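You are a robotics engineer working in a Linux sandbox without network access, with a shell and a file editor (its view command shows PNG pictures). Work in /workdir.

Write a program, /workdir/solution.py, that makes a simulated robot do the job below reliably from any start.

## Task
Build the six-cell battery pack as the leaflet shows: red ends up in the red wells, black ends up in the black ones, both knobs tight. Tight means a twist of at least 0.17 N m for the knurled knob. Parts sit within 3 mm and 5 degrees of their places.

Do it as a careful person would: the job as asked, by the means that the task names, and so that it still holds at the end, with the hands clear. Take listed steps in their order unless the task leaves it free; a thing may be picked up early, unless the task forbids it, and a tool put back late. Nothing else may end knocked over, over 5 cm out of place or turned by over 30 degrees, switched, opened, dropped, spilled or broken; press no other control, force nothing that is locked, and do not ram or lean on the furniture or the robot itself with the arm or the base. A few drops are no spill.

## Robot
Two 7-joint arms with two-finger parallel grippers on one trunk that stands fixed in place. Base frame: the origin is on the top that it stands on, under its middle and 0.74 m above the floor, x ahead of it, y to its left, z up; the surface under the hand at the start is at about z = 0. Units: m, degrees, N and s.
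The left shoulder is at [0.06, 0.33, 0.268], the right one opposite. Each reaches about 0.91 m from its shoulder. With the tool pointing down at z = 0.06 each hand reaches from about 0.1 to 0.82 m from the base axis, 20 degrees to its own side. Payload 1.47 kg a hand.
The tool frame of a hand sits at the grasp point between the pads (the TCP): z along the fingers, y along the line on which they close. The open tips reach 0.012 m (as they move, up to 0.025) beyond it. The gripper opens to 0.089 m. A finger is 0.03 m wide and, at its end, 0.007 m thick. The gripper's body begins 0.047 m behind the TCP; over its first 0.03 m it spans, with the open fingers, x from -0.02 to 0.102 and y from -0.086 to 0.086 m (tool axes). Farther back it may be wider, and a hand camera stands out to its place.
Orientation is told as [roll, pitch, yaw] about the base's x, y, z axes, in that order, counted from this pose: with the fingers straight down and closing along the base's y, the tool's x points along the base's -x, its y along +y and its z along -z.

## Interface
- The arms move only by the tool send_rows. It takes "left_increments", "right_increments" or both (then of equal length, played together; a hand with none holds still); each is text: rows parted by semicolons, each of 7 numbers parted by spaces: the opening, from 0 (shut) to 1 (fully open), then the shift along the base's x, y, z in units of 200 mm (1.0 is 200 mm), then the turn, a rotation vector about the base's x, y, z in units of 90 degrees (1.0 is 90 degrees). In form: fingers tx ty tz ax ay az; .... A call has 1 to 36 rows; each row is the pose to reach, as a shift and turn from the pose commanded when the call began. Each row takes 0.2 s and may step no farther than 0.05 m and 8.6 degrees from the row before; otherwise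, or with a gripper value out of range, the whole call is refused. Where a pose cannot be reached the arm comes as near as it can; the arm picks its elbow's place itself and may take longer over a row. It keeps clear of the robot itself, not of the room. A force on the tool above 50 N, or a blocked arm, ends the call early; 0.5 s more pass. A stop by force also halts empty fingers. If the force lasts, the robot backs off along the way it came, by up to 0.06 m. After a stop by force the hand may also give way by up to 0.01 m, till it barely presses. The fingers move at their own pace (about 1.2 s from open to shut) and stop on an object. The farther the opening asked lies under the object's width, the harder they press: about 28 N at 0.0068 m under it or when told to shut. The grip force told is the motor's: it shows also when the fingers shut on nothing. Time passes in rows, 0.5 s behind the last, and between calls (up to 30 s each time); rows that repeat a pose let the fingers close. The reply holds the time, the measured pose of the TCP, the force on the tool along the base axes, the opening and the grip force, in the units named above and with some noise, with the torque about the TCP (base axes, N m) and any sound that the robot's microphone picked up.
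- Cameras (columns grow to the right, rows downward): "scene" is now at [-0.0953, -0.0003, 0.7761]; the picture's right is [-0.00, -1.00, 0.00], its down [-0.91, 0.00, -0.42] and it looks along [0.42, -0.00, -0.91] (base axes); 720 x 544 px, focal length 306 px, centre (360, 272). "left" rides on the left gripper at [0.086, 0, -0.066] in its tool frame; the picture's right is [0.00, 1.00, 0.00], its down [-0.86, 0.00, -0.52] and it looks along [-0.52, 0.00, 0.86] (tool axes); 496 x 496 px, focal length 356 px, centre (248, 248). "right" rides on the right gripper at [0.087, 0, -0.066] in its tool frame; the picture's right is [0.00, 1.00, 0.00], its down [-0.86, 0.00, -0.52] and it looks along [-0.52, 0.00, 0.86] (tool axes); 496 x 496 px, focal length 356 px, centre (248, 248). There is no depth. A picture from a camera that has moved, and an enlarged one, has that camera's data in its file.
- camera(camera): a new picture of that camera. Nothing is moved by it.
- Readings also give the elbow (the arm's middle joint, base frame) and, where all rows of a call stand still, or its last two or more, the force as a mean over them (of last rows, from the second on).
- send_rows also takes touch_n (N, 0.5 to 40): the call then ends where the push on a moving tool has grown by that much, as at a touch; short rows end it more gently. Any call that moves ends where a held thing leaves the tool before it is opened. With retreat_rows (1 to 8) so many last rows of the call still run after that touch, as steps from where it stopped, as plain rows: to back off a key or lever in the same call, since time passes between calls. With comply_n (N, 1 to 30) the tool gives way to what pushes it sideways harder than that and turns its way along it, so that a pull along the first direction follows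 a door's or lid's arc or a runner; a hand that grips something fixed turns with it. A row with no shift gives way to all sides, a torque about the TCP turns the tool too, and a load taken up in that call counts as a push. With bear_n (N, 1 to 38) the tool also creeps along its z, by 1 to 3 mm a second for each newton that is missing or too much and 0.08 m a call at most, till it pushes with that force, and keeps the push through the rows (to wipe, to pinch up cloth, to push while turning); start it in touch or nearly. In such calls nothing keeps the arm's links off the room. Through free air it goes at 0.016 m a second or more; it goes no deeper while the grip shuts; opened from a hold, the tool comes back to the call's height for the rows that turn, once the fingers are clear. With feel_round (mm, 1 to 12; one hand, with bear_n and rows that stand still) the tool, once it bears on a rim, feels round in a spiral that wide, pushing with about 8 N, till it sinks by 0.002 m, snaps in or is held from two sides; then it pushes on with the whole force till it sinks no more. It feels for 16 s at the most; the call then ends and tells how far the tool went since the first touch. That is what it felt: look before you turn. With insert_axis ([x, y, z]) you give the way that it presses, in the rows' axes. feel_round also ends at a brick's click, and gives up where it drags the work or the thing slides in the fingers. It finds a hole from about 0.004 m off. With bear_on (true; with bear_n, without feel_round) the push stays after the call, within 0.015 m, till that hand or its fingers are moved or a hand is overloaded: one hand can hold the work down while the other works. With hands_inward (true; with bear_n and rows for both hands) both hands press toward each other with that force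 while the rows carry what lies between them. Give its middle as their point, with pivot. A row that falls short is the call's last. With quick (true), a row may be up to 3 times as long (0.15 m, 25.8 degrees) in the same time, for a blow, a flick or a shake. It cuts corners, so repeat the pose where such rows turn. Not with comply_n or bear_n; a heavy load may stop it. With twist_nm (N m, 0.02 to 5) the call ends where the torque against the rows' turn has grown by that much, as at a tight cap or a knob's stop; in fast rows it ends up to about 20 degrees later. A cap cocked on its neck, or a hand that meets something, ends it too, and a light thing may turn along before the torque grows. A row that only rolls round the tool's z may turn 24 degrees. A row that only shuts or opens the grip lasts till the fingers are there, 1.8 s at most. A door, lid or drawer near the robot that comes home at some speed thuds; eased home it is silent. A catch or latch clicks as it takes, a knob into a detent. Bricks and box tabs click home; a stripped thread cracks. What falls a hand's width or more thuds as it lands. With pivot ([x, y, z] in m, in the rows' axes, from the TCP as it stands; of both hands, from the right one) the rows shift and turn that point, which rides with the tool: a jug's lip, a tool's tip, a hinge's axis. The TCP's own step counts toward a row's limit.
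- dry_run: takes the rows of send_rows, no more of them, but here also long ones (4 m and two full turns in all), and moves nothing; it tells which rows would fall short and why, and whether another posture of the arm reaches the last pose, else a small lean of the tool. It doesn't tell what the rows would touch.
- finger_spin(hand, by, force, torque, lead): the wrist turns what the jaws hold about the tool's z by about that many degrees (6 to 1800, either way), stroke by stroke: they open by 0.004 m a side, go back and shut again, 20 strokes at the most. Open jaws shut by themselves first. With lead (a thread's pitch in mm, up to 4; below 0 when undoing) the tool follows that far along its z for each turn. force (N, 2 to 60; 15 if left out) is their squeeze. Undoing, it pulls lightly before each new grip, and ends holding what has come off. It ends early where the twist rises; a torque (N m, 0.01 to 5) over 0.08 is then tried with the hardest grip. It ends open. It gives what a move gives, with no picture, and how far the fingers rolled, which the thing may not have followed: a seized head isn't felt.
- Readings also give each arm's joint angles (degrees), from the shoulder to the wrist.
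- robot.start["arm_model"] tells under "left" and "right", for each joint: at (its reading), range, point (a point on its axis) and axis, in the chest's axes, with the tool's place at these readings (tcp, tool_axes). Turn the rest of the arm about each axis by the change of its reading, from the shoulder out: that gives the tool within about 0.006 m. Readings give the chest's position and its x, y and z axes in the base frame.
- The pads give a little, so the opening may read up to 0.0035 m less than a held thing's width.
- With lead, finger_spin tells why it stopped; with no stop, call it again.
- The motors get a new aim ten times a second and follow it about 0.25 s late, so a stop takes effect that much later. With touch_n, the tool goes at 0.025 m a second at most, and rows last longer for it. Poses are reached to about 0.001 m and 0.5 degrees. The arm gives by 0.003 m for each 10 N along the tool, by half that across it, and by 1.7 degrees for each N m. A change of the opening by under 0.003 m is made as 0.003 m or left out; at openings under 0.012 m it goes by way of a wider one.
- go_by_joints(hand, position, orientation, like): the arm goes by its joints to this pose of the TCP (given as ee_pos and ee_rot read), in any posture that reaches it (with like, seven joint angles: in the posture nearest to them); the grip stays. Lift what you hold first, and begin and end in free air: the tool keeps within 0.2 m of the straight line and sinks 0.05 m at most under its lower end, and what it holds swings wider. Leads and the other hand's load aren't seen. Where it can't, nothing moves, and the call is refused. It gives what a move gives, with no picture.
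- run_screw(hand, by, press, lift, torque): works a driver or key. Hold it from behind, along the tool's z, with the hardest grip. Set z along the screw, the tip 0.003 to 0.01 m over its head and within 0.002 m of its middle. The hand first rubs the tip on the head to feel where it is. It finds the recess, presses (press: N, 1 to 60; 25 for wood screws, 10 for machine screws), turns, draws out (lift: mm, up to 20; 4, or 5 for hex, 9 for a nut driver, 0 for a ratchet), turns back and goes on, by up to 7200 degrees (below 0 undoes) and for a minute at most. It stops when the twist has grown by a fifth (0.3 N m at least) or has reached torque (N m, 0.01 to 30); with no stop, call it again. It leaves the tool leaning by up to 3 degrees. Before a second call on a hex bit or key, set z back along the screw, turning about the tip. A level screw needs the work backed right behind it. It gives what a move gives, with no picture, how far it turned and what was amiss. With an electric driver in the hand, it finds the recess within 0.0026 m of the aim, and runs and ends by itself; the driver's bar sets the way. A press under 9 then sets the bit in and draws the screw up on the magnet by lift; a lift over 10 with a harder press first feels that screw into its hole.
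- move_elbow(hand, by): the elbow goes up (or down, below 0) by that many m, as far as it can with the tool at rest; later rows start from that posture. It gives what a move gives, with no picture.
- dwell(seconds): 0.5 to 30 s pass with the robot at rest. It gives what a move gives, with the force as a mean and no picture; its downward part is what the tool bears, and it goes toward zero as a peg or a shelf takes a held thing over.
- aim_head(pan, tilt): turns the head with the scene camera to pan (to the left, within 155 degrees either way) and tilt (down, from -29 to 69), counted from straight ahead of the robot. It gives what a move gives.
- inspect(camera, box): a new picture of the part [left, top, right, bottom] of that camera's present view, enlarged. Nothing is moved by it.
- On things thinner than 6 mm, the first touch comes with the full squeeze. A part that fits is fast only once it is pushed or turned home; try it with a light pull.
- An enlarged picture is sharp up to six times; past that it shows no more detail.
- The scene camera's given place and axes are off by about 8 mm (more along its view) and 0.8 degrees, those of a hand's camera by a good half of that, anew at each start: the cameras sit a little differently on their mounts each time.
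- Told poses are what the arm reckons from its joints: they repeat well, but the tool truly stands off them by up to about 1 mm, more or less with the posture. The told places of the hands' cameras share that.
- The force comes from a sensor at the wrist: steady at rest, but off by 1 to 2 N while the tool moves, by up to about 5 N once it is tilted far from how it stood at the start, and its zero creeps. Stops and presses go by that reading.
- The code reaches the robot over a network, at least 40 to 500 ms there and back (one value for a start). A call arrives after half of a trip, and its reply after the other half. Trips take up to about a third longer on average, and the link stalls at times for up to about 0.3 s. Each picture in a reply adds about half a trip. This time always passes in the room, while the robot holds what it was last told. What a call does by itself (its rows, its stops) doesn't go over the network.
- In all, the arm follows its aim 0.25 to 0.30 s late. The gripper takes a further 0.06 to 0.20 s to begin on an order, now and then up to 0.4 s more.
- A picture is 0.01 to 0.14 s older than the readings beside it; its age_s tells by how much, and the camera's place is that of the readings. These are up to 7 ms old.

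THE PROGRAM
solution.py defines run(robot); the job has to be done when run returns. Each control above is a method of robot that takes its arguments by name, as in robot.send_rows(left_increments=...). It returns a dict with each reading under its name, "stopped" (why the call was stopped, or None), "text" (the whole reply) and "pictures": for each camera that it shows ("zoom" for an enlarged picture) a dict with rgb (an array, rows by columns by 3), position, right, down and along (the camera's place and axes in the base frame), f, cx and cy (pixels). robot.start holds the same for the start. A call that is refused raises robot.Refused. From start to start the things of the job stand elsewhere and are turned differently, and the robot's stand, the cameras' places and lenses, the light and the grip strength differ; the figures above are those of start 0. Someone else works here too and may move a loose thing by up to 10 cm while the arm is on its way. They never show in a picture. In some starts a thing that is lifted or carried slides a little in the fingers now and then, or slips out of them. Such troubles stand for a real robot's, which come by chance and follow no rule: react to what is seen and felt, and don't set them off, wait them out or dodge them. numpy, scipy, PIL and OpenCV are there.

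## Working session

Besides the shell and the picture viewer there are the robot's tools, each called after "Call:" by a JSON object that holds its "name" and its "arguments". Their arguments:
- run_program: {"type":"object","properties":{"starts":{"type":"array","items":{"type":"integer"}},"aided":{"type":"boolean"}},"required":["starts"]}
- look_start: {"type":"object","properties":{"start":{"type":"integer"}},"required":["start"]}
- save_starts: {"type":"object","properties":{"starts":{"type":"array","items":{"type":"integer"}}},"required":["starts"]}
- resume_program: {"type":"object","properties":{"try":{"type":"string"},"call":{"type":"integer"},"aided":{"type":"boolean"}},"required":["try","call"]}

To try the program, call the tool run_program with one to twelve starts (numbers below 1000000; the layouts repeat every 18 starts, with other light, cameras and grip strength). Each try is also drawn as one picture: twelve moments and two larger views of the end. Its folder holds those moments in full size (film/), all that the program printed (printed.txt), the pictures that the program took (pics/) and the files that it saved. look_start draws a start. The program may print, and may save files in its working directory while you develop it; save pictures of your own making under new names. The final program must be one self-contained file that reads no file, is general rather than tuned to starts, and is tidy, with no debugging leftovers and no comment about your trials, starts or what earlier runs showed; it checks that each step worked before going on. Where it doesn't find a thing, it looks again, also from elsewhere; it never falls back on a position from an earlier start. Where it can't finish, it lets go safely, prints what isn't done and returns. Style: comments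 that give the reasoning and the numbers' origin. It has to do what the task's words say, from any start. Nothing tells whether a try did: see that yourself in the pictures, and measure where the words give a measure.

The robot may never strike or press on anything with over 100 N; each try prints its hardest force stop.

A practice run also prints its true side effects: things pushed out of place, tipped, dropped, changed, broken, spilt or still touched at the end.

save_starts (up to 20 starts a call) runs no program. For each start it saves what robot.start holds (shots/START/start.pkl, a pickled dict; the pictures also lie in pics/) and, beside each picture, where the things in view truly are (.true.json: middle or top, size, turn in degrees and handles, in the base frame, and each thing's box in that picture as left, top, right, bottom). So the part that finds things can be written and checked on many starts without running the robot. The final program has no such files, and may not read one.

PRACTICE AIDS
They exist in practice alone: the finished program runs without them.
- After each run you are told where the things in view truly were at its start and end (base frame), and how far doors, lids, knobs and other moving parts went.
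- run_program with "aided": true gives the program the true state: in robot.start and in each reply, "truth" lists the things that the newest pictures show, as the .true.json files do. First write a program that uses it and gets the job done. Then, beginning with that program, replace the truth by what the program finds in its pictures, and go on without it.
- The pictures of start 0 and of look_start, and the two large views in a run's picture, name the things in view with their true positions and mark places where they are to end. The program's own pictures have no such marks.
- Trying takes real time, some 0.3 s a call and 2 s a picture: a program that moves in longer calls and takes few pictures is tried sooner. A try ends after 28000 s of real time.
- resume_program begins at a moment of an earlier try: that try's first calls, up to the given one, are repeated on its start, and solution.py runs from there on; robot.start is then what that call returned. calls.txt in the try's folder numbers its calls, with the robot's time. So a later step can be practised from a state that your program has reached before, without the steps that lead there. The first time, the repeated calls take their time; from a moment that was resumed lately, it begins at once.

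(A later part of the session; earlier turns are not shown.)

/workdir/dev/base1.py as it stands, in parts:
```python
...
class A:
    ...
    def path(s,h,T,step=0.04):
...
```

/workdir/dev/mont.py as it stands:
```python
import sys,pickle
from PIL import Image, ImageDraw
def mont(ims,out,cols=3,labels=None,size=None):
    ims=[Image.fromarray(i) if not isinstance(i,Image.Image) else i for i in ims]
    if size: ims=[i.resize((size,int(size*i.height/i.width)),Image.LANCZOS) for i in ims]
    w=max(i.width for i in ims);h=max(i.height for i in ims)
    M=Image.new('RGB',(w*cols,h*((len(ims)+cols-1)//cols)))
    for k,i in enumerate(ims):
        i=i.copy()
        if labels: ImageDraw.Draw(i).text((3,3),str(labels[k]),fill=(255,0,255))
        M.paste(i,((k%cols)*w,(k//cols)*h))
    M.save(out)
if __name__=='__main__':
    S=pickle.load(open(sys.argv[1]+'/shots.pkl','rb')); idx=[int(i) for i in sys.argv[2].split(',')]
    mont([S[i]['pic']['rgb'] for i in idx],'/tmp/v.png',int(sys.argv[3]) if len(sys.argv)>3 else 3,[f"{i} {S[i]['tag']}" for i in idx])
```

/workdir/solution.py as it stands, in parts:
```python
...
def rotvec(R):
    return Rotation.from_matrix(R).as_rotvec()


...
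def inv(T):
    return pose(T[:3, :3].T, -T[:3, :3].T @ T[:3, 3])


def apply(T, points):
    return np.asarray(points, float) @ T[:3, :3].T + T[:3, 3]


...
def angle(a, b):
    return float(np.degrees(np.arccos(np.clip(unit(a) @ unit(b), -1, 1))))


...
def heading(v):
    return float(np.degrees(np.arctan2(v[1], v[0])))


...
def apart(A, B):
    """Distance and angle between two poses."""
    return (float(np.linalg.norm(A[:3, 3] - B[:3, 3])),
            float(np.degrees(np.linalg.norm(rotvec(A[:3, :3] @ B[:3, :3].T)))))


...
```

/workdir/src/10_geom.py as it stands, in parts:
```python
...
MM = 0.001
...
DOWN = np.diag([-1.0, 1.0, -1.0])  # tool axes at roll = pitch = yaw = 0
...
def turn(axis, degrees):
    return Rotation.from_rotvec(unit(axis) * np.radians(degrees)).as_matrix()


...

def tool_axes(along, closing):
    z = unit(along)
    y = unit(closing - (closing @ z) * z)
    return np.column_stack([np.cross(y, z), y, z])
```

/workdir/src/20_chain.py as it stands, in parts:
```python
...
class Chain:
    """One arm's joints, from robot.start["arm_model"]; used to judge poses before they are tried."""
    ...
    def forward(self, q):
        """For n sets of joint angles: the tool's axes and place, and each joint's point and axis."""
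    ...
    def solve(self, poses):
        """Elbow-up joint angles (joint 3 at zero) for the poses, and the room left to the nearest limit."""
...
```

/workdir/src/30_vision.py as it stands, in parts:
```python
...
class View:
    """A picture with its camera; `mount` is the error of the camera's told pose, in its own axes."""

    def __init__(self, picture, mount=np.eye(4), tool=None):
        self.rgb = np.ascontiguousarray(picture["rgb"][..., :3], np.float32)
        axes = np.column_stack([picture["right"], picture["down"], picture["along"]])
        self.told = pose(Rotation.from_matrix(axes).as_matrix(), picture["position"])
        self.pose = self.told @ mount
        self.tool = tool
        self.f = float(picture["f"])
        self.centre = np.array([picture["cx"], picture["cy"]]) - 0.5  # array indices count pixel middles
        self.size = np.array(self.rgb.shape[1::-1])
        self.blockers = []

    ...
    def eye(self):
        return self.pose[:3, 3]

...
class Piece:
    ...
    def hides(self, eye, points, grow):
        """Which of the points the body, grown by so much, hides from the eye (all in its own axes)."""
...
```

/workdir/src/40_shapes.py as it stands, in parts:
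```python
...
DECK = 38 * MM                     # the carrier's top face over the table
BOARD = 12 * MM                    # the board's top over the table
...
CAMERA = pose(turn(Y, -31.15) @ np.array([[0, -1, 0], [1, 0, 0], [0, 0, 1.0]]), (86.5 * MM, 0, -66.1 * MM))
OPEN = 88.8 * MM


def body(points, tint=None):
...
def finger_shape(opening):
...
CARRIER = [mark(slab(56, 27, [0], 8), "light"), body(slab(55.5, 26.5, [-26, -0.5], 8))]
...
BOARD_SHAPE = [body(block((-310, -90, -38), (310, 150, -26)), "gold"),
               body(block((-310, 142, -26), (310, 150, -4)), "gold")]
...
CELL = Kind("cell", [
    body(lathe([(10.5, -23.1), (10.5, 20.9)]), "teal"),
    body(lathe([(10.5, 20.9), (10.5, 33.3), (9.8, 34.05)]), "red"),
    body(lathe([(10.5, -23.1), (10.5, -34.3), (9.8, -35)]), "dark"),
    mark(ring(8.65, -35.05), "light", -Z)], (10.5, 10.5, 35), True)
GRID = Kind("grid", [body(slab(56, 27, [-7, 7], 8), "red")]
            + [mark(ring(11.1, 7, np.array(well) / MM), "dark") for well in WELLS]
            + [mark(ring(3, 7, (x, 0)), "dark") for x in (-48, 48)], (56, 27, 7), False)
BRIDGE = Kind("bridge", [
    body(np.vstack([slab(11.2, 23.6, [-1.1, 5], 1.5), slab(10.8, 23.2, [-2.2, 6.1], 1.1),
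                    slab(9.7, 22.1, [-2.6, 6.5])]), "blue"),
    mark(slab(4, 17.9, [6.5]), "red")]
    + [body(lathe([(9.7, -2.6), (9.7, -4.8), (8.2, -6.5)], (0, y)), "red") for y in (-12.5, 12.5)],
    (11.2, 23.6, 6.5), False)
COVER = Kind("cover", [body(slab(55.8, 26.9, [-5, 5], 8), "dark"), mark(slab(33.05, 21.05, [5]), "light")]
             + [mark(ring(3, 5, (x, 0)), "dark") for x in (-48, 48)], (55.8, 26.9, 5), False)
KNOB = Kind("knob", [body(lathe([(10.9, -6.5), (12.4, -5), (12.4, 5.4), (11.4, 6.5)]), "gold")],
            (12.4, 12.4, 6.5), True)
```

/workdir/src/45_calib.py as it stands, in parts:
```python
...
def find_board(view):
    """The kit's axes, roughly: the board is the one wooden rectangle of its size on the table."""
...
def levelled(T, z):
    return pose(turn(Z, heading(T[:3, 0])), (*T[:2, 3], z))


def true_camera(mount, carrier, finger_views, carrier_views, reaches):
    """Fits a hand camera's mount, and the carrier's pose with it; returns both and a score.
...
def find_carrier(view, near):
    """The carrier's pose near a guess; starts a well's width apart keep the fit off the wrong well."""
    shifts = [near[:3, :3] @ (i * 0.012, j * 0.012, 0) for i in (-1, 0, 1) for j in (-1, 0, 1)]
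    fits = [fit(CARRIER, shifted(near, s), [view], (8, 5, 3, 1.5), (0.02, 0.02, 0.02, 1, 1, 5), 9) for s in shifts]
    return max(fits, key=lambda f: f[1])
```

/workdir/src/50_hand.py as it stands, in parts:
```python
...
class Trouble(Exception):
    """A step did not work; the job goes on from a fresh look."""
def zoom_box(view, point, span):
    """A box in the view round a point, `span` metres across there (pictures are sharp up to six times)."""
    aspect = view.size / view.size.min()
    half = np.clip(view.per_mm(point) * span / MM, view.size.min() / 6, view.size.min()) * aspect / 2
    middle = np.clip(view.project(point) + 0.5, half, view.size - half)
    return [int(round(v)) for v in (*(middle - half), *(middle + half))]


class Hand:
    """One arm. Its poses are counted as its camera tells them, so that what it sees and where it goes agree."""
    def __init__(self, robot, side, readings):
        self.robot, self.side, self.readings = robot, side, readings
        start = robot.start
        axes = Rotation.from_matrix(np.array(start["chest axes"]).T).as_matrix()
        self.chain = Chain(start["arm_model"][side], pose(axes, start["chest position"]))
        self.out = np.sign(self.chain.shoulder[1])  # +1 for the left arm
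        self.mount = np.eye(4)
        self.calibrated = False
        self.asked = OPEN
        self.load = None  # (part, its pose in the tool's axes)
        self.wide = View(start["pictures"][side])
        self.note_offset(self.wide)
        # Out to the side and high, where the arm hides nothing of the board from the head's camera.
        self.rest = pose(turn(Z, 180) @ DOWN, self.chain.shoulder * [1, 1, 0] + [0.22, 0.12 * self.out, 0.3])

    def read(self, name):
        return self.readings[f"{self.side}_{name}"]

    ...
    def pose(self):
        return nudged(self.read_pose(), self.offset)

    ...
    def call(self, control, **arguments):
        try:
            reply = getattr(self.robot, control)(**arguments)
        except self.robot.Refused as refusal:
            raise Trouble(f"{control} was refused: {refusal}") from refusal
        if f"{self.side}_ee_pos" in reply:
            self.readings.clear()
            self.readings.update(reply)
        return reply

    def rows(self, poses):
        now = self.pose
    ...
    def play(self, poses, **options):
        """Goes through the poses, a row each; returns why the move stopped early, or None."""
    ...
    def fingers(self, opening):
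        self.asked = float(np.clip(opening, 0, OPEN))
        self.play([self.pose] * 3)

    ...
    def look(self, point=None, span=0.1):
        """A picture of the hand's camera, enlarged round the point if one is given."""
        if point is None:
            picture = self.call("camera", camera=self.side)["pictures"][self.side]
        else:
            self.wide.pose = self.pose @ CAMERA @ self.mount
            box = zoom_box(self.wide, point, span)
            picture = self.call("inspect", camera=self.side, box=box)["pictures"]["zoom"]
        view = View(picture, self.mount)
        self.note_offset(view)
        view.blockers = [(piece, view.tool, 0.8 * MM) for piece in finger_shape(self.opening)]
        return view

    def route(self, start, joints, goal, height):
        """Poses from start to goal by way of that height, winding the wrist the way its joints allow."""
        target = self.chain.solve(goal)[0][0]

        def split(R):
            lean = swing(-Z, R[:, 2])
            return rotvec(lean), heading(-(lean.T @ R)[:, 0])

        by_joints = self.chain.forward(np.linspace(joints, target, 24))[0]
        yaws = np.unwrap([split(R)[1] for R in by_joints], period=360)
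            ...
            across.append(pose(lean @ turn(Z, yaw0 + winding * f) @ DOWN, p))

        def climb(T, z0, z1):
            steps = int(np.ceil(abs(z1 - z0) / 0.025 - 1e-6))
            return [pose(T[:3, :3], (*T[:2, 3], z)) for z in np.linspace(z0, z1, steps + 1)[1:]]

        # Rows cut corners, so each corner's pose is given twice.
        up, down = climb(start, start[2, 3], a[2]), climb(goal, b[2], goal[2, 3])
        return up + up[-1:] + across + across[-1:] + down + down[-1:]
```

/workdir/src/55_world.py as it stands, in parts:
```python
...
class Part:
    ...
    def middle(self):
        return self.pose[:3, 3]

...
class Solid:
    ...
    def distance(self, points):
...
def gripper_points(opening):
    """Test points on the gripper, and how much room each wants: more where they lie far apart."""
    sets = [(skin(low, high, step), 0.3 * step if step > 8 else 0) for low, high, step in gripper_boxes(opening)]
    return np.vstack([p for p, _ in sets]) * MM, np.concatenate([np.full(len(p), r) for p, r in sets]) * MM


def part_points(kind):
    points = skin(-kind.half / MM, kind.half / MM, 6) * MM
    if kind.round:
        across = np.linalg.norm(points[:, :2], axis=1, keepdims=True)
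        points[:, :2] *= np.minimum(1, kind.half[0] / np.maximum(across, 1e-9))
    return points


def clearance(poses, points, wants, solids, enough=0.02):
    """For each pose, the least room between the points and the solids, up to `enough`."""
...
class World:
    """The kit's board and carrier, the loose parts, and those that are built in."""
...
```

```bash
cd /workdir && export OMP_NUM_THREADS=1 && python3 - <<'E'
import re
p='src/30_vision.py'; s=open(p).read()
s=s.replace('''    """A picture with its camera; `mount` is the error of the camera's told pose, in its own axes."""

    def __init__(self, picture, mount=np.eye(4), tool=None):''','''    """A picture with its camera. The told pose is off by `mount` (in its own axes) and by its arm's `bias`."""

    def __init__(self, picture, mount=np.eye(4), bias=np.zeros(3)):''')
s=s.replace('''picture["position"])
        self.pose = self.told @ mount
        self.tool = tool
''','''picture["position"] + bias)
        self.pose = self.told @ mount
        self.tool = None  # the hand's pose, for a hand's camera
''')
open(p,'w').write(s)
p='src/50_hand.py'; s=open(p).read()
s=s.replace('''        self.mount = np.eye(4)
        self.calibrated = False
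''','''        self.mount, self.bias = np.eye(4), np.zeros(3)
''')
s=s.replace("view = View(picture, self.mount)","view = View(picture, self.mount, self.bias)")
s=s.replace('''        view.blockers = [(piece, view.tool, 0.8 * MM) for piece in finger_shape(self.opening)]
''','''        view.blockers = [(piece, view.tool, 0.8 * MM) for piece in finger_shape(self.opening)]
        DEV.view(self.side, view)  # DEV
''')
s=s.replace('''            self.readings.update(reply)
        return reply
''','''            self.readings.update(reply)
        DEV.call(self, control, arguments, reply)  # DEV
        return reply
''')
open(p,'w').write(s)
p='src/20_chain.py'; s=open(p).read()
s=s.rstrip()+'''

    def forearm(self, q):
        """Points along the middle of the forearm and the wrist, for n sets of joint angles."""
        R, p, points, _ = self.forward(q)
        elbow, wrist, flange = points[:, 3], points[:, 5], p - 0.25 * R[:, :, 2]
        return np.stack([(elbow + wrist) / 2, (elbow + 3 * wrist) / 4, wrist, (wrist + flange) / 2, flange], 1)


'''
open(p,'w').write(s)
E
python3 - <<'E'
import sys; sys.path.insert(0,'/workdir/dev')
from util import *
st=pickle.load(open('shots/0/start.pkl','rb'))
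chest=pose(np.array(st['chest axes']).T,st['chest position'])
for h in ('left','right'):
    c=Chain(st['arm_model'][h],chest); print(h,c.range.tolist())
    T=pose(turn(Z,180)@DOWN,[0.4,0.33*np.sign(c.shoulder[1]),0.05]); q,room=c.solve(T); print(q,room); print(c.forward(q)[2][0])
    T=pose(turn(Y,-65)@turn(Z,180)@DOWN,[0.6,0.33*np.sign(c.shoulder[1]),0.05]); q,room=c.solve(T); print(q,room); print(c.forward(q)[2][0])
for s in range(18):
    st=pickle.load(open(f'shots/{s}/start.pkl','rb')); print(s,st['left_ee_pos'],st['left_ee_rot'],st['right_ee_pos'],st['right_ee_rot'],st['head pan, tilt'])
E
```

```text
left [[-175.0, 175.0], [-116.0, 118.0], [-175.0, 175.0], [-3.0, 181.0], [-175.0, 175.0], [-95.0, 178.0], [-175.0, 175.0]]
[[  0.05   -3.248   0.    155.419   0.002  27.825   0.022]] [25.581]
[[0.06  0.33  0.268]
 [0.06  0.33  0.268]
 [0.043 0.33  0.561]
 [0.096 0.33  0.564]
 [0.324 0.33  0.297]
 [0.324 0.33  0.297]
 [0.4   0.33  0.2  ]]
[[  0.05   45.815   0.    140.776   0.017 -71.595   0.016]] [23.405]
[[0.06  0.33  0.268]
 [0.06  0.33  0.268]
 [0.27  0.33  0.472]
 [0.307 0.33  0.435]
 [0.344 0.33  0.085]
 [0.344 0.33  0.085]
 [0.464 0.33  0.113]]
right [[-175.0, 175.0], [-116.0, 118.0], [-175.0, 175.0], [-3.0, 181.0], [-175.0, 175.0], [-95.0, 178.0], [-175.0, 175.0]]
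[[ -0.056  -3.319   0.    155.488  -0.     27.824  -0.027]] [25.512]
[[ 0.06  -0.33   0.268]
 [ 0.06  -0.33   0.268]
 [ 0.043 -0.33   0.561]
 [ 0.095 -0.33   0.564]
 [ 0.324 -0.33   0.297]
 [ 0.324 -0.33   0.297]
 [ 0.4   -0.33   0.2  ]]
[[ -0.059  45.821   0.    140.818  -0.026 -71.646  -0.009]] [23.354]
[[ 0.06  -0.33   0.268]
 [ 0.06  -0.33   0.268]
 [ 0.27  -0.33   0.472]
 [ 0.307 -0.33   0.435]
 [ 0.344 -0.33   0.085]
 [ 0.344 -0.33   0.085]
 [ 0.464 -0.33   0.113]]
0 [0.2959, 0.6543, 0.2647] [0.0, 0.0, 0.1] [0.373, -0.1186, 0.3061] [0.0, 0.1, 0.0] [-0.3, 65.3]
1 [0.3838, 0.0809, 0.356] [0.0, -0.1, 0.1] [0.3811, -0.2623, 0.3324] [0.0, -0.1, 0.1] [-12.4, 68.4]
2 [0.3455, 0.1837, 0.3586] [0.0, 0.1, 0.0] [0.3711, -0.1257, 0.3199] [0.0, 0.0, 0.1] [-3.4, 65.1]
3 [0.3641, 0.2862, 0.3654] [0.0, 0.0, 0.0] [0.4509, -0.105, 0.2734] [-0.1, -0.2, 0.1] [2.8, 64.8]
4 [0.4093, 0.2159, 0.2721] [0.0, 0.0, 0.0] [0.4362, -0.1541, 0.2747] [0.0, 0.0, 0.1] [-2.9, 62.7]
5 [0.466, 0.2962, 0.2895] [0.1, 0.0, 0.1] [0.3751, -0.1134, 0.3263] [0.0, 0.0, 0.1] [-4.4, 60.3]
6 [0.4045, 0.2244, 0.2908] [0.0, -0.1, 0.0] [0.5274, -0.0836, 0.3524] [0.0, 0.0, 0.0] [-0.9, 61.1]
7 [0.3498, 0.1761, 0.3377] [0.0, 0.0, 0.0] [0.4227, -0.1879, 0.272] [0.2, 0.0, 0.1] [-3.4, 65.2]
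8 [0.4251, 0.1828, 0.2906] [0.0, 0.0, 0.0] [0.4234, -0.1868, 0.3066] [0.0, -0.1, 0.0] [-0.5, 61.7]
9 [0.4605, 0.206, 0.2888] [0.0, 0.0, 0.0] [0.3597, -0.1542, 0.3426] [0.0, 0.0, 0.1] [0.0, 59.9]
10 [0.394, 0.2433, 0.2869] [0.0, -0.1, 0.1] [0.4496, -0.1098, 0.2614] [0.0, 0.0, 0.0] [9.2, 62.0]
11 [0.3866, 0.2537, 0.3469] [0.0, 0.0, 0.0] [0.3768, -0.1064, 0.3652] [0.0, 0.0, 0.0] [5.2, 61.2]
12 [0.3662, 0.138, 0.3427] [-0.1, 0.0, -0.1] [0.3772, -0.1048, 0.3645] [0.0, -0.1, 0.0] [-13.3, 62.3]
13 [0.3909, 0.2481, 0.3108] [0.1, -0.1, 0.1] [0.3821, -0.0863, 0.357] [0.0, 0.1, 0.0] [-1.8, 60.6]
14 [0.3896, 0.2486, 0.2977] [0.1, -0.2, -0.1] [0.4512, -0.1021, 0.282] [0.0, 0.0, 0.1] [2.8, 62.4]
15 [0.3551, 0.1656, 0.3499] [0.0, 0.0, 0.0] [0.3696, -0.1278, 0.3608] [0.1, 0.0, 0.1] [2.1, 61.5]
16 [0.3543, 0.1666, 0.3548] [0.0, 0.0, 0.0] [0.4237, -0.1871, 0.2589] [0.0, 0.0, 0.0] [-2.9, 61.8]
17 [0.3457, 0.4065, 0.3478] [0.0, 0.1, 0.0] [0.4999, 0.0301, 0.298] [0.0, 0.0, 0.0] [13.7, 60.1]
```

```bash
cd /workdir && export OMP_NUM_THREADS=1 && cat > dev/pre.py <<'E'
import pickle as _pickle, sys as _sys, time as _time, os as _os
class _Dev:
    def __init__(s): s.n=0; s.f=None; s.truth=None; s.t=0; s.job=None; s.t0=_time.time()
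    def open(s):
        if s.f is None: s.f=open('log.txt','w',buffering=1); _os.makedirs('v',exist_ok=True); np.set_printoptions(precision=1,suppress=True,linewidth=200)
    def log(s,*a):
        s.open(); print('%6.1f'%s.t,*a,file=s.f)
    def call(s,hand,control,arguments,reply):
        s.n+=1
        if reply.get('truth'): s.truth=reply['truth']
        if hand.side+'_ee_pos' in reply:
            s.t=reply['time']; h=hand.side
            opts={k:v for k,v in arguments.items() if 'increments' not in k}
            rows=arguments.get(h+'_increments','').count(';')+1
            s.log('    .%d %s %s x%d'%(s.n,h[0],control,rows),opts or '',s.P(hand.pose),'op %.1f g %.0f F'%(hand.opening*1e3,hand.read('grasp_force')),hand.force,'M',np.array(hand.read('moment'))*100,'q',np.round(hand.read('joint angles')).astype(int),reply['stopped'] or '',*[f'{k}: {v}' for k,v in reply.items() if not k.startswith(('left_','right_','chest','head','time','text','stopped','pictures','truth'))])
        elif control=='dry_run' and 'every row' not in reply['text']: s.log('    .%d dry'%s.n,reply['text'][:300])
    def P(s,T):
        return '(%.1f %.1f %.1f|y%.1f t%.1f)'%(*T[:3,3]*1e3,heading(T[:3,0]),angle(T[:3,2],Z))
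    def view(s,cam,view):
        s.open(); view.n=s.n
        import copy
        j=s.job; w=getattr(j,'world',None)
        d=dict(cam=cam,png=cv2.imencode('.png',view.rgb.astype(np.uint8))[1],told=view.told,pose=view.pose,tool=view.tool,f=view.f,centre=view.centre,truth=s.truth,t=s.t,
               opening=None if cam=='scene' else j.readings[cam+'_opening'],
               world=w and dict(board=w.board,carrier=w.carrier,loose=[(p.kind.name,p.pose) for p in w.loose],built=[(p.kind.name,p.pose) for p in w.built]))
        _pickle.dump(d,open('v/%d.pkl'%s.n,'wb')); s.log('    .%d view %s'%(s.n,cam))
DEV=_Dev()
E
cat > build.py <<'E'
import glob,sys,re
mode=sys.argv[1] if len(sys.argv)>1 else 'dev'
files=sorted(glob.glob('/workdir/src/*.py'))
src='\n\n\n'.join(open(f).read().strip('\n') for f in files)+'\n'
if mode=='final':
    src=''.join(l for l in src.splitlines(True) if not l.rstrip().endswith('# DEV'))
else:
    src+='\n\n'+open('/workdir/dev/pre.py').read()
    for extra in sys.argv[2:]: src+='\n\n'+open(extra).read()
compile(src,'solution.py','exec')
open('/workdir/solution.py','w').write(src); print(mode,len(src.splitlines()),'lines')
E
cat >> dev/util.py <<'E'
class _Q:
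    def __getattr__(s,k): return lambda *a,**k: None
    def P(s,T): return '(%.1f %.1f %.1f|y%.1f t%.1f)'%(*T[:3,3]*1e3,heading(T[:3,0]),angle(T[:3,2],Z))
DEV=_Q()
KIND={k.name:k for k in (CELL,GRID,BRIDGE,COVER,KNOB)}
TRUE={'round cell':CELL,'cell grid':GRID,'contact bridge':BRIDGE,'pack cover':COVER,'knurled knob':KNOB}
def loadview(run,n):
    d=pickle.load(open(glob.glob(f'/workdir/runs/{run}*/v/{n}.pkl')[0],'rb')); v=View.__new__(View)
    v.rgb=cv2.imdecode(d['png'],1).astype(np.float32); v.size=np.array(v.rgb.shape[1::-1])
    for k in ('told','pose','tool','f','centre','cam','truth','opening'): setattr(v,k,d[k])
    v.blockers=[] if v.cam=='scene' else [(p,v.tool,0.8*MM) for p in finger_shape(v.opening)]
    v.n=n; v.world=None
    if d['world']:
        w=World(d['world']['board'],[np.array([.06,.33,.268]),np.array([.06,-.33,.268])]); w.carrier=d['world']['carrier']
        w.loose=[Part(KIND[k],T) for k,T in d['world']['loose']]; w.built=[Part(KIND[k],T) for k,T in d['world']['built']]; v.world=w
    return v
def viewlist(run): return sorted(int(os.path.basename(f)[:-4]) for f in glob.glob(f'/workdir/runs/{run}*/v/*.pkl'))
E
cat > dev/show.py <<'E'
from util import *
run=sys.argv[1]; ns=[int(i) for i in sys.argv[2].split(',')]
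mont([loadview(run,n).rgb.astype(np.uint8) for n in ns],'/tmp/v.png',int(sys.argv[3]) if len(sys.argv)>3 else 3,ns,int(sys.argv[4]) if len(sys.argv)>4 else None)
E
cat > src/70_station.py <<'E'
# ---------------------------------------------------------------- moving about and looking

CRUISE = 0.16  # TCP height at which the finger tips pass 10 mm over the finished pack


class Station:
    """The robot at its table: both hands, the head's camera, and what they have found."""

    def __init__(self, robot):
        self.readings = dict(robot.start)
        self.hands = [Hand(robot, side, self.readings) for side in ("left", "right")]
        self.world = None
        self.head_mount = np.eye(4)
        DEV.job = self  # DEV

    # -- moving

    def park(self, hand):
        if apart(hand.pose, hand.rest)[0] > 0.02:
            self.travel(hand, hand.rest)

    def travel(self, hand, goal):
        """Takes the hand up, across and down to the goal, no higher than it takes to clear everything."""
        start, joints = hand.pose, hand.read("joint angles")
        height = hand.rest[2, 3]
        if self.world is not None:
            for other in self.hands:
                if other is not hand and goal is not hand.rest:
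                    self.park(other)
            points, wants = gripper_points(hand.opening)
            if hand.load:
                held = apply(hand.load[1], part_points(hand.load[0].kind))
                points, wants = np.vstack([points, held]), np.append(wants, np.zeros(len(held)))
            # Someone may stand a cell anywhere meanwhile: stay over a standing cell's top in any case.
            sag = min((points @ T[2, :3]).min() for T in (start, goal))
            height, solids = BOARD + 82 * MM - sag, self.world.solids()
            while height < hand.rest[2, 3]:
                across = hand.route(start, joints, goal, height)[1]
                if clearance(across, points, wants, solids).min() > 10 * MM:
                    break
                height += 0.015
        stop = hand.play(itertools.chain(*hand.route(start, joints, goal, height)))
        if stop:
            raise Trouble(f"the {hand.side} arm was stopped on its way: {stop}")

    def strain(self, hand, poses):
        """A cost for each pose, from nearness to the joints' limits; infinite if the arm cannot take it."""
        q, room = hand.chain.solve(poses)
        arm = hand.chain.forearm(q)
        gap = np.min([thing.distance(arm).min(1) for thing in self.world.solids()], 0) - FOREARM
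        # The arm chooses its own elbow, which shifts the last joint by some tens of degrees.
        room = np.minimum(room, (175 - np.abs(q[:, 6])) / 3)
        return np.where((room > 5) & (gap > 0), 8 / np.maximum(room, 1) + 0.01 / (np.abs(gap) + 0.005), np.inf), q

    # -- looking

    def head_look(self, point=None, span=0.4):
        """A picture of the head's camera, enlarged round the point if one is given."""
        call = self.hands[0].call
        if point is None:
            view = self.head = View(call("camera", camera="scene")["pictures"]["scene"], self.head_mount)
        else:
            box = zoom_box(self.head, point, span)
            view = View(call("inspect", camera="scene", box=box)["pictures"]["zoom"], self.head_mount)
        DEV.view("scene", view)  # DEV
        return view

    def find_kit(self):
        for hand in self.hands:
            self.park(hand)
        for pan in (None, 0, 30, -30):
            if pan is not None:
                self.hands[0].call("aim_head", pan=pan, tilt=62)
            board = find_board(self.head_look())
            if board is not None:
                carrier, score = find_carrier(self.head_look(board[:3, 3], 0.25), levelled(board, DECK))
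                DEV.log("kit", DEV.P(board), DEV.P(carrier), score)  # DEV
                if score > 0.6:
                    self.world = World(levelled(carrier, DECK), [hand.chain.shoulder for hand in self.hands])
                    return
        raise Trouble("the kit's board and carrier were not found")

    def true_hand(self, hand, first):
        """Finds how the hand's camera sits on its mount, from its own fingers and the carrier."""
        world, carrier_views, finger_views = self.world, [], []
        for yaw, height in ((180 + 90 * hand.out, 0.15), (180, 0.15), (90 * hand.out, 0.21)):
            goal = over(world.carrier[:3, 3], heading(world.carrier[:3, 1]) + yaw, 28, height)
            self.travel(hand, goal)
            carrier_views.append(hand.look(world.carrier[:3, 3], 0.17))
        # Over the light table the black fingers stand out best.
        self.park(hand)
        for opening, span in ((40 * MM, 0.1), (OPEN, 0.2)):
            hand.fingers(opening)
            view = hand.look(hand.pose[:3, 3], span)
            view.blockers = []
            finger_views.append((view, finger_shape(hand.opening)))
        tries = [true_camera(pose(None, z * Z), world.carrier, finger_views, [], (9, 6, 4, 2.5, 1.5))
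                 for z in (-9 * MM, 0, 9 * MM)]
        mount = max(tries, key=lambda t: t[2])[0]
        carrier_views[-1].pose = carrier_views[-1].told @ mount
        carrier = find_carrier(carrier_views[-1], world.carrier)[0]
        mount, carrier, score = true_camera(mount, carrier, finger_views, carrier_views, (5, 3, 2, 1.2, 0.8))
        DEV.log("mount", hand.side, mount[:3, 3] / MM, np.degrees(rotvec(mount[:3, :3])), DEV.P(carrier), score)  # DEV
        if score < 0.6:
            raise Trouble(f"the {hand.side} camera could not be trued")
        if first:
            world.board = world.carrier = levelled(carrier, DECK)
        # Each arm's reckoning is off by a millimetre or so: count both from where the carrier stands.
        hand.mount, hand.bias = mount, hand.bias + world.carrier[:3, 3] - carrier[:3, 3]

    def true_head(self):
        """Sets the head's camera right by the board and the carrier, whose place the hands have measured."""
        board = self.world.board
        views = [self.head_look(apply(board, (x, 0.03, 0))) for x in (-0.17, 0.17)]
        near = find_carrier(self.head_look(board[:3, 3], 0.25), board)[0]
        seen, score = fit(BOARD_SHAPE + CARRIER, near, views, (8, 5, 3, 2, 1.5), (0.02, 0.02, 0.02, 1, 1, 2), 5)
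        DEV.log("head", DEV.P(seen), score)  # DEV
        if score > 0.5:
            self.head.pose = board @ inv(seen) @ self.head.pose
            self.head_mount = inv(self.head.told) @ self.head.pose


def over(point, yaw, slant, height):
    """The upright tool pose at that height from which the camera sees the point `slant` degrees off plumb."""
    R = turn(Z, yaw) @ DOWN
    back = (height - CAMERA[2, 3] - point[2]) * np.tan(np.radians(slant)) - CAMERA[0, 3]
    return pose(R, (*(point + back * R[:, 0])[:2], height))
E
python3 - <<'E'
p='/workdir/src/50_hand.py'; s=open(p).read()
s=s.replace('"""Poses from start to goal by way of that height, winding the wrist the way its joints allow."""','"""Poses up to that height, across, and down to the goal, winding the wrist the way its joints allow."""')
s=s.replace("return up + up[-1:] + across + across[-1:] + down + down[-1:]","return up + up[-1:], across + across[-1:], down + down[-1:]")
open(p,'w').write(s)
p='/workdir/src/40_shapes.py'; s=open(p).read()
s=s.replace("OPEN = 88.8 * MM\n","OPEN = 88.8 * MM\nFOREARM = 58 * MM  # the radius kept free round the forearm and the wrist\n")
open(p,'w').write(s)
E
cat > dev/run_collect.py <<'E'
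def run(robot):
    st=Station(robot)
    st.find_kit()
    for k,h in enumerate(st.hands): st.true_hand(h,k==0)
    st.true_head()
    B=st.world.board
    for x in (-0.2,0.2): st.head_look(apply(B,(x,0.0,-0.02)),0.42)
    # wide looks with the hands over the whole board
    for h in st.hands:
        for x,y in ((0.25,0.08),(0.1,0.09),(0.1,-0.07),(0.25,-0.07)):
            p=apply(B,(-h.out*x,y,-0.02))
            cands=[over(p,yaw,sl,CRUISE) for yaw in range(0,360,30) for sl in (15,28)]
            cost,q=st.strain(h,cands); pts,w=gripper_points(OPEN)
            cost=cost+np.abs(q-h.read('joint angles')).max(1)/60+np.where(clearance(cands,pts,w,st.world.solids())<0.012,np.inf,0)
            if np.isfinite(cost.min()):
                st.travel(h,cands[cost.argmin()]); h.look(p,0.22)
        st.park(h)
E
python3 build.py dev dev/run_collect.py
```

```text
dev 1005 lines
```

Call:
{"name": "run_program", "arguments": {"starts": [18,19], "aided": true}}

```text
start 18: the program ran to its end; ended at 92 s after 51 calls; force stops 0; side effects: none; picture: runs/007_start18/film.png
truly, at the start (base frame, m): round cell middle [0.143, 0.077, 0.01], turned -93.0 degrees; round cell middle [0.138, 0.167, 0.011], turned -92.0 degrees; round cell middle [0.285, 0.165, 0.047], turned 10.0 degrees; round cell middle [0.355, 0.26, 0.047], turned 60.0 degrees; round cell middle [0.355, 0.2, 0.047], turned 110.0 degrees; round cell middle [0.379, 0.112, 0.047], turned -93.0 degrees; cell grid middle [0.371, 0.0, 0.019], turned -86.0 degrees; contact bridge middle [0.267, -0.296, 0.016], turned 17.0 degrees; contact bridge middle [0.177, -0.078, 0.016], turned -52.0 degrees; contact bridge middle [0.385, -0.252, 0.018], turned -160.0 degrees; pack cover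 middle [0.25, -0.13, 0.025], turned -90.0 degrees; knurled knob middle [0.255, 0.29, 0.019], turned 110.0 degrees; knurled knob middle [0.397, 0.282, 0.019], turned -172.0 degrees; pack leaflet middle [0.552, 0.001, 0.133], turned -92.0 degrees; pack kit board middle [0.3, 0.02, 0.017], turned -90.0 degrees; cell carrier middle [0.27, 0.027, 0.063], turned -90.0 degrees
truly, at the end (base frame, m): round cell middle [0.143, 0.077, 0.01], turned -93.0 degrees; round cell middle [0.138, 0.167, 0.011], turned -92.0 degrees; round cell middle [0.285, 0.165, 0.047], turned 10.0 degrees; round cell middle [0.355, 0.26, 0.047], turned 60.0 degrees; round cell middle [0.355, 0.2, 0.047], turned 110.0 degrees; round cell middle [0.379, 0.112, 0.047], turned -93.0 degrees; cell grid middle [0.371, 0.0, 0.019], turned -86.0 degrees; contact bridge middle [0.267, -0.296, 0.016], turned 17.0 degrees; contact bridge middle [0.177, -0.078, 0.016], turned -52.0 degrees; contact bridge middle [0.385, -0.252, 0.018], turned -160.0 degrees; pack cover middle [0.25, -0.13, 0.025], turned -90.0 degrees; knurled knob middle [0.255, 0.29, 0.019], turned 110.0 degrees; knurled knob middle [0.397, 0.282, 0.019], turned -172.0 degrees; ball bearing middle [0.245, -0.505, 0.023], turned -90.0 degrees; wound stator middle [0.331, -0.531, 0.025], turned -55.0 degrees; stator parts board middle [0.3, -0.56, 0.017], turned -90.0 degrees

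start 19: the program ran to its end; ended at 86 s after 51 calls; force stops 0; side effects: none; picture: runs/007_start19/film.png
truly, at the start (base frame, m): round cell middle [0.264, 0.067, 0.047], turned 94.0 degrees; round cell middle [0.332, 0.264, 0.016], turned 10.0 degrees; round cell middle [0.335, 0.065, 0.047], turned 10.0 degrees; round cell middle [0.405, 0.16, 0.047], turned 60.0 degrees; round cell middle [0.405, 0.1, 0.047], turned 110.0 degrees; round cell middle [0.406, -0.03, 0.047], turned -166.0 degrees; cell grid middle [0.411, -0.155, 0.019], turned 105.0 degrees; contact bridge middle [0.257, -0.385, 0.018], turned -63.0 degrees; contact bridge middle [0.373, -0.35, 0.018], turned -12.0 degrees; contact bridge middle [0.219, -0.219, 0.013], turned 153.0 degrees; pack cover middle [0.3, -0.23, 0.025], turned -90.0 degrees; knurled knob middle [0.251, 0.194, 0.019], turned 38.0 degrees; knurled knob middle [0.239, -0.079, 0.019], turned 80.0 degrees; pack leaflet middle [0.599, -0.132, 0.133], turned -93.0 degrees; cell carrier middle [0.32, -0.073, 0.063], turned -90.0 degrees; pack kit board middle [0.35, -0.08, 0.017], turned -90.0 degrees
truly, at the end (base frame, m): round cell middle [0.264, 0.067, 0.047], turned 94.0 degrees; round cell middle [0.332, 0.264, 0.016], turned 10.0 degrees; round cell middle [0.335, 0.065, 0.047], turned 10.0 degrees; round cell middle [0.405, 0.16, 0.047], turned 60.0 degrees; round cell middle [0.405, 0.1, 0.047], turned 110.0 degrees; round cell middle [0.406, -0.03, 0.047], turned -166.0 degrees; cell grid middle [0.411, -0.155, 0.019], turned 105.0 degrees; contact bridge middle [0.257, -0.385, 0.018], turned -63.0 degrees; contact bridge middle [0.373, -0.35, 0.018], turned -12.0 degrees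; contact bridge middle [0.219, -0.219, 0.013], turned 153.0 degrees; pack cover middle [0.3, -0.23, 0.025], turned -90.0 degrees; knurled knob middle [0.251, 0.194, 0.019], turned 38.0 degrees; knurled knob middle [0.239, -0.079, 0.019], turned 80.0 degrees; ball bearing middle [0.295, -0.605, 0.023], turned -90.0 degrees; wound stator middle [0.381, -0.631, 0.025], turned -55.0 degrees; blue plug middle [0.412, 0.598, 0.008], turned -180.0 degrees
```

```bash
cd /workdir && export OMP_NUM_THREADS=1 && grep -v '  \.' runs/007_start1*/log.txt; sed -n 1,22p runs/007_start18/log.txt | cut -c1-200; grep -o '\.[0-9]* view.*' runs/007_start18/log.txt | tr '\n' ' '; python3 dev/show.py 007_start18 32,33,36,38,40,42 3 500
```

```text
runs/007_start18/log.txt:  14.5 kit (268.3 23.6 34.3|y-90.7 t0.8) (268.1 23.7 34.6|y-90.7 t0.3) 0.9941520467836257
runs/007_start18/log.txt:  37.3 mount left [-0.9 -0.8  1.1] [ 0.2  0.1 -0.2] (270.8 19.7 38.1|y-89.9 t0.2) 0.9454545454545454
runs/007_start18/log.txt:  60.3 mount right [ 5.2 -1.3 -1.6] [-0.1 -0.3 -0.1] (269.1 20.6 38.6|y-90.0 t0.2) 0.9245283018867925
runs/007_start18/log.txt:  60.3 head (268.9 23.7 33.2|y-90.7 t0.3) 0.9059233449477352
runs/007_start19/log.txt:  13.7 kit (309.2 -72.6 36.8|y-89.7 t0.9) (308.0 -72.7 38.3|y-89.9 t0.5) 0.9871794871794872
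runs/007_start19/log.txt:  36.6 mount left [-1.3  3.4 -5. ] [0.4 0.2 0.1] (320.6 -80.3 37.3|y-90.0 t0.1) 0.9338842975206612
runs/007_start19/log.txt:  57.3 mount right [-1.7 -0.1  7.9] [0.8 0.2 0.2] (319.1 -79.9 37.5|y-90.0 t0.2) 0.9447513812154696
runs/007_start19/log.txt:  57.3 head (309.3 -72.9 36.3|y-89.7 t0.6) 0.8912280701754386
   5.5     .1 l send_rows x24  (288.5 431.8 303.1|y-14.0 t179.7) op 88.9 g 0 F [ 0.3  0.  -0.2] M [0. 5. 0.] q [  5 -50 -19 142 -14  87 -21]  left joints allow a turn about the tool's z of: [240.0, -3
   6.9     .2 l send_rows x3  (280.8 450.0 300.2|y0.0 t179.8) op 88.9 g 0 F [ 0.2  0.  -0.2] M [1. 4. 0.] q [  0 -49 -19 142 -14  86 -12]  left joints allow a turn about the tool's z of: [250.0, -300.
  13.1     .3 r send_rows x27  (293.1 -423.1 299.8|y13.9 t179.8) op 88.9 g 0 F [0.2 0.  0.1] M [1. 2. 0.] q [-20 -46  -1 143  -1  83 -35]  right joints allow a turn about the tool's z of: [310.0, -240
  14.5     .4 r send_rows x3  (280.0 -449.2 300.0|y-0.2 t179.7) op 88.9 g 0 F [ 0.  -0.2  0.1] M [3. 0. 1.] q [-25 -46  -2 142  -1  84 -26]  right joints allow a turn about the tool's z of: [300.0, -2
  14.5     .5 view scene
  14.5     .6 view scene
  14.5 kit (268.3 23.6 34.3|y-90.7 t0.8) (268.1 23.7 34.6|y-90.7 t0.3) 0.9941520467836257
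  19.9     .7 l send_rows x16  (267.6 31.8 149.9|y89.5 t179.6) op 88.9 g 0 F [0.1 0.1 0.1] M [-2.  2.  0.] q [ -9 -30  61 144  32  56 119]  left joints allow a turn about the tool's z of: [320.0, -70.
  19.9     .8 view left
  24.0     .9 l send_rows x14  (276.3 23.5 150.0|y-1.0 t179.5) op 88.9 g 0 F [0.  0.  0.1] M [0. 0. 0.] q [  7 -18  47 143  17  50  40]  left joints allow a turn about the tool's z of: [230.0, -160.0]
  24.0     .10 view left
  28.0     .11 l send_rows x14  (267.8 -16.1 210.6|y-90.7 t179.6) op 88.9 g 0 F [ 0.   0.  -0.1] M [-1.  0.  0.] q [ 22 -14  35 132   9  60 -39]  left joints allow a turn about the tool's z of: [140.0
  28.0     .12 view left
  32.7     .13 l send_rows x17  (280.0 450.1 300.0|y0.3 t179.8) op 88.9 g 0 F [0.1 0.1 0.1] M [-2.  1.  0.] q [-19 -46  -7 142  -5  84 -23]  left joints allow a turn about the tool's z of: [250.0, -30
  34.9     .14 l send_rows x3  (280.2 449.8 299.8|y0.2 t179.8) op 40.5 g 0 F [-0.   0.1  0. ] M [-3.  0. -1.] q [-18 -46  -7 142  -5  84 -23]  left joints allow a turn about the tool's z of: [250.0, -
  34.9     .15 view left
  37.3     .16 l send_rows x3  (280.1 449.5 299.9|y0.1 t179.8) op 88.9 g 0 F [-0.   0.1  0. ] M [-2. -2. -1.] q [-18 -46  -7 142  -5  84 -23]  left joints allow a turn about the tool's z of: [250.0, -
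  37.3     .17 view left
  37.3 mount left [-0.9 -0.8  1.1] [ 0.2  0.1 -0.2] (270.8 19.7 38.1|y-89.9 t0.2) 0.9454545454545454
  42.5     .18 r send_rows x18  (270.3 11.6 149.4|y-89.9 t179.9) op 88.9 g 0 F [ 0.  -0.1  0.2] M [ 2. -2.  1.] q [-33 -59  77 133  59  78 104]  right joints allow a turn about the tool's z of: [0.0, 
  42.5     .19 view right
  46.6     .20 r send_rows x14  (279.6 19.7 150.4|y0.2 t179.6) op 88.9 g 0 F [0.2 0.1 0.2] M [-1.  3.  0.] q [-30 -40  80 133  45  64  23]  right joints allow a turn about the tool's z of: [90.0, -220
.5 view scene .6 view scene .8 view left .10 view left .12 view left .15 view left .17 view left .19 view right .21 view right .23 view right .26 view right .28 view right .29 view scene .30 view scene .31 view scene .32 view scene .33 view scene .35 view left .37 view left .39 view left .41 view left .44 view right .46 view right .48 view right .50 view right Traceback (most recent call last):
  File "/workdir/dev/show.py", line 3, in <module>
    mont([loadview(run,n).rgb.astype(np.uint8) for n in ns],'/tmp/v.png',int(sys.argv[3]) if len(sys.argv)>3 else 3,ns,int(sys.argv[4]) if len(sys.argv)>4 else None)
          ~~~~~~~~^^^^^^^
  File "/workdir/dev/util.py", line 64, in loadview
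    d=pickle.load(open(glob.glob(f'/workdir/runs/{run}*/v/{n}.pkl')[0],'rb')); v=View.__new__(View)
                       ~~~~~~~~~~~~~~~~~~~~~~~~~~~~~~~~~~~~~~~~~~~~^^^
IndexError: list index out of range
```

View /tmp/v.png

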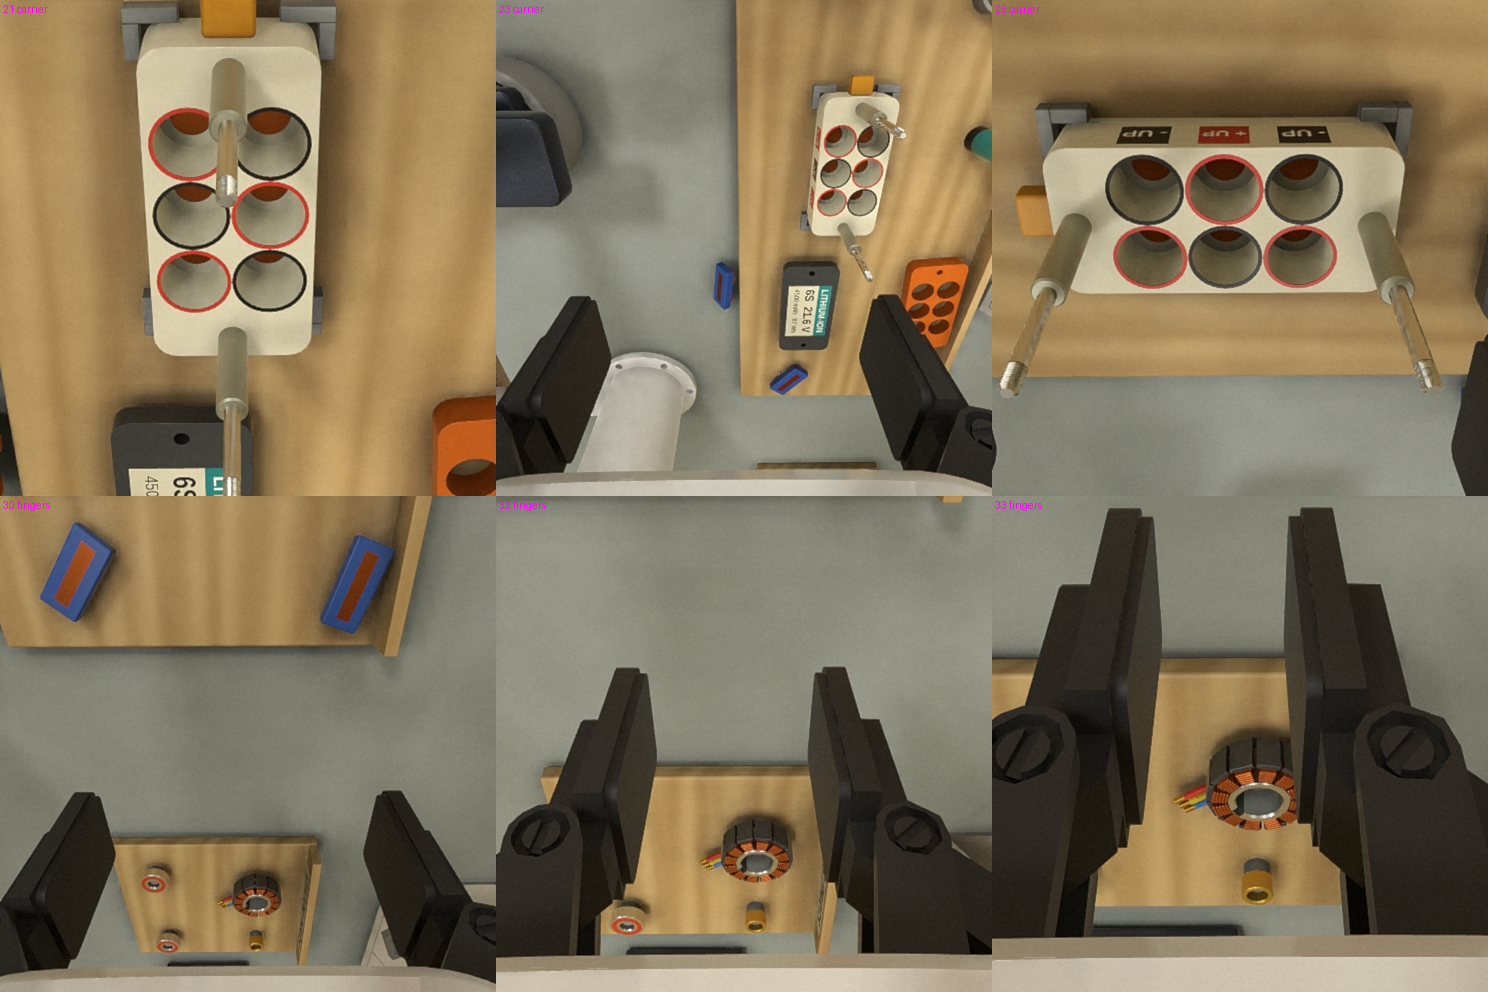

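```bash
cd /workdir && export OMP_NUM_THREADS=1 && python3 - <<'E'
p='/workdir/src/70_station.py'; s=open(p).read()
s=s.replace('''        for yaw, height in ((180 + 90 * hand.out, 0.15), (180, 0.15), (90 * hand.out, 0.21)):
            goal = over(world.carrier[:3, 3], heading(world.carrier[:3, 1]) + yaw, 28, height)
            self.travel(hand, goal)
''','''        outward = heading(world.carrier[:3, 3] - hand.chain.shoulder)
        for yaw, height in ((80, 0.16), (0, 0.21), (-80, 0.16)):
            self.travel(hand, over(world.carrier[:3, 3], outward + yaw * hand.out, 28, height))
''')
s=s.replace('''    R = turn(Z, yaw) @ DOWN
    back =''','''    R = upright(yaw)
    back =''')
s=s.replace('''    def find_kit(self):''','''    def vantage(self, part, hands, seen_from=()):
        """The hand and the pose for a clear look at the part, from another side than the earlier ones."""
        world = self.world
        poses = np.array([over(part.middle, yaw, slant, height) for yaw in range(0, 360, 30)
                          for slant in (15, 34) for height in (CRUISE, CRUISE + 0.06, CRUISE + 0.13)])
        eyes = (poses @ CAMERA)[:, :3, 3]
        marks = apply(part.pose, part_points(part.kind)[::5])
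        blockers = [(piece, inv(at), grow) for piece, at, grow in world.blockers(part)
                    if np.linalg.norm(apply(at, piece.middle) - part.middle) < piece.radius + 0.12]
        cost = 8 * np.linalg.norm(eyes - part.middle, axis=1)
        for k, eye in enumerate(eyes):
            hidden = [piece.hides(apply(back, eye), apply(back, marks), grow) for piece, back, grow in blockers]
            cost[k] += 8 * np.any(hidden, axis=0).mean()
            cost[k] += sum(max(0, 40 - angle(eye - part.middle, e - part.middle)) / 6 for e in seen_from)
        cost[clearance(poses, *gripper_points(OPEN), world.solids()) < 10 * MM] = np.inf
        options = []
        for hand in hands:
            strain, q = self.strain(hand, poses)
            total = cost + strain + np.abs(q - hand.read("joint angles")).max(1) / 120
            options.append((total.min(), hand, poses[total.argmin()]))
        least, hand, goal = min(options, key=lambda option: option[0])
        if np.isinf(least):
            raise Trouble(f"no hand can look at the {part.kind.name}")
        return hand, goal

    def find_kit(self):''')
open(p,'w').write(s)
p='/workdir/src/10_geom.py'; s=open(p).read()
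s=s.replace('''def tool_axes(''','''def upright(yaw):
    """Tool axes with the fingers straight down and the camera's side toward that heading."""
    return turn(Z, yaw + 180) @ DOWN


def tool_axes(''')
open(p,'w').write(s)
p='/workdir/src/50_hand.py'; s=open(p).read()
s=s.replace("pose(turn(Z, 180) @ DOWN, self.chain","pose(upright(0), self.chain")
open(p,'w').write(s)
p='/workdir/dev/pre.py'; s=open(p).read()
s=s.replace("('left_','right_','chest'","('left_','right_','left joints','right joints','chest'")
open(p,'w').write(s)
E
cat > dev/run_collect.py <<'E'
def run(robot):
    st=Station(robot)
    st.find_kit()
    for k,h in enumerate(st.hands): st.true_hand(h,k==0)
    st.true_head()
    B=st.world.board; T=[]
    for x in (-0.2,0.2): st.head_look(apply(B,(x,0.0,-0.02)),0.42); T+=[t for t in DEV.truth if t not in T]
    K={'round cell':CELL,'cell grid':GRID,'contact bridge':BRIDGE,'pack cover':COVER,'knurled knob':KNOB}
    todo=[];seen=set()
    for t in T:
        if t['name'] in K and tuple(t['centre']) not in seen:
            seen.add(tuple(t['centre']))
            p=Part(K[t['name']],pose(turn(Z,t['yaw'])@turn(Y,t['tilt']),t['centre'])); st.world.loose.append(p)
            if p.kind is KNOB or 5<t['tilt']<175 or np.random.rand()<0.25: todo.append(p)
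    for p in sorted(todo,key=lambda p:-p.middle[1]):
        eyes=[];hands=st.hands
        try:
            for k in range(2):
                h,g=st.vantage(p,hands,eyes); hands=[h]
                st.travel(h,g); v=h.look(p.middle,max(0.13,p.kind.size+0.05)); eyes.append(v.eye)
                DEV.log('LOOK',v.n,p.kind.name,*p.middle.round(4).tolist(),round(p.tilt))
        except Trouble as e: DEV.log('TROUBLE',e)
    for h in st.hands: st.park(h)
E
python3 build.py dev dev/run_collect.py
```

```text
dev 1041 lines
```

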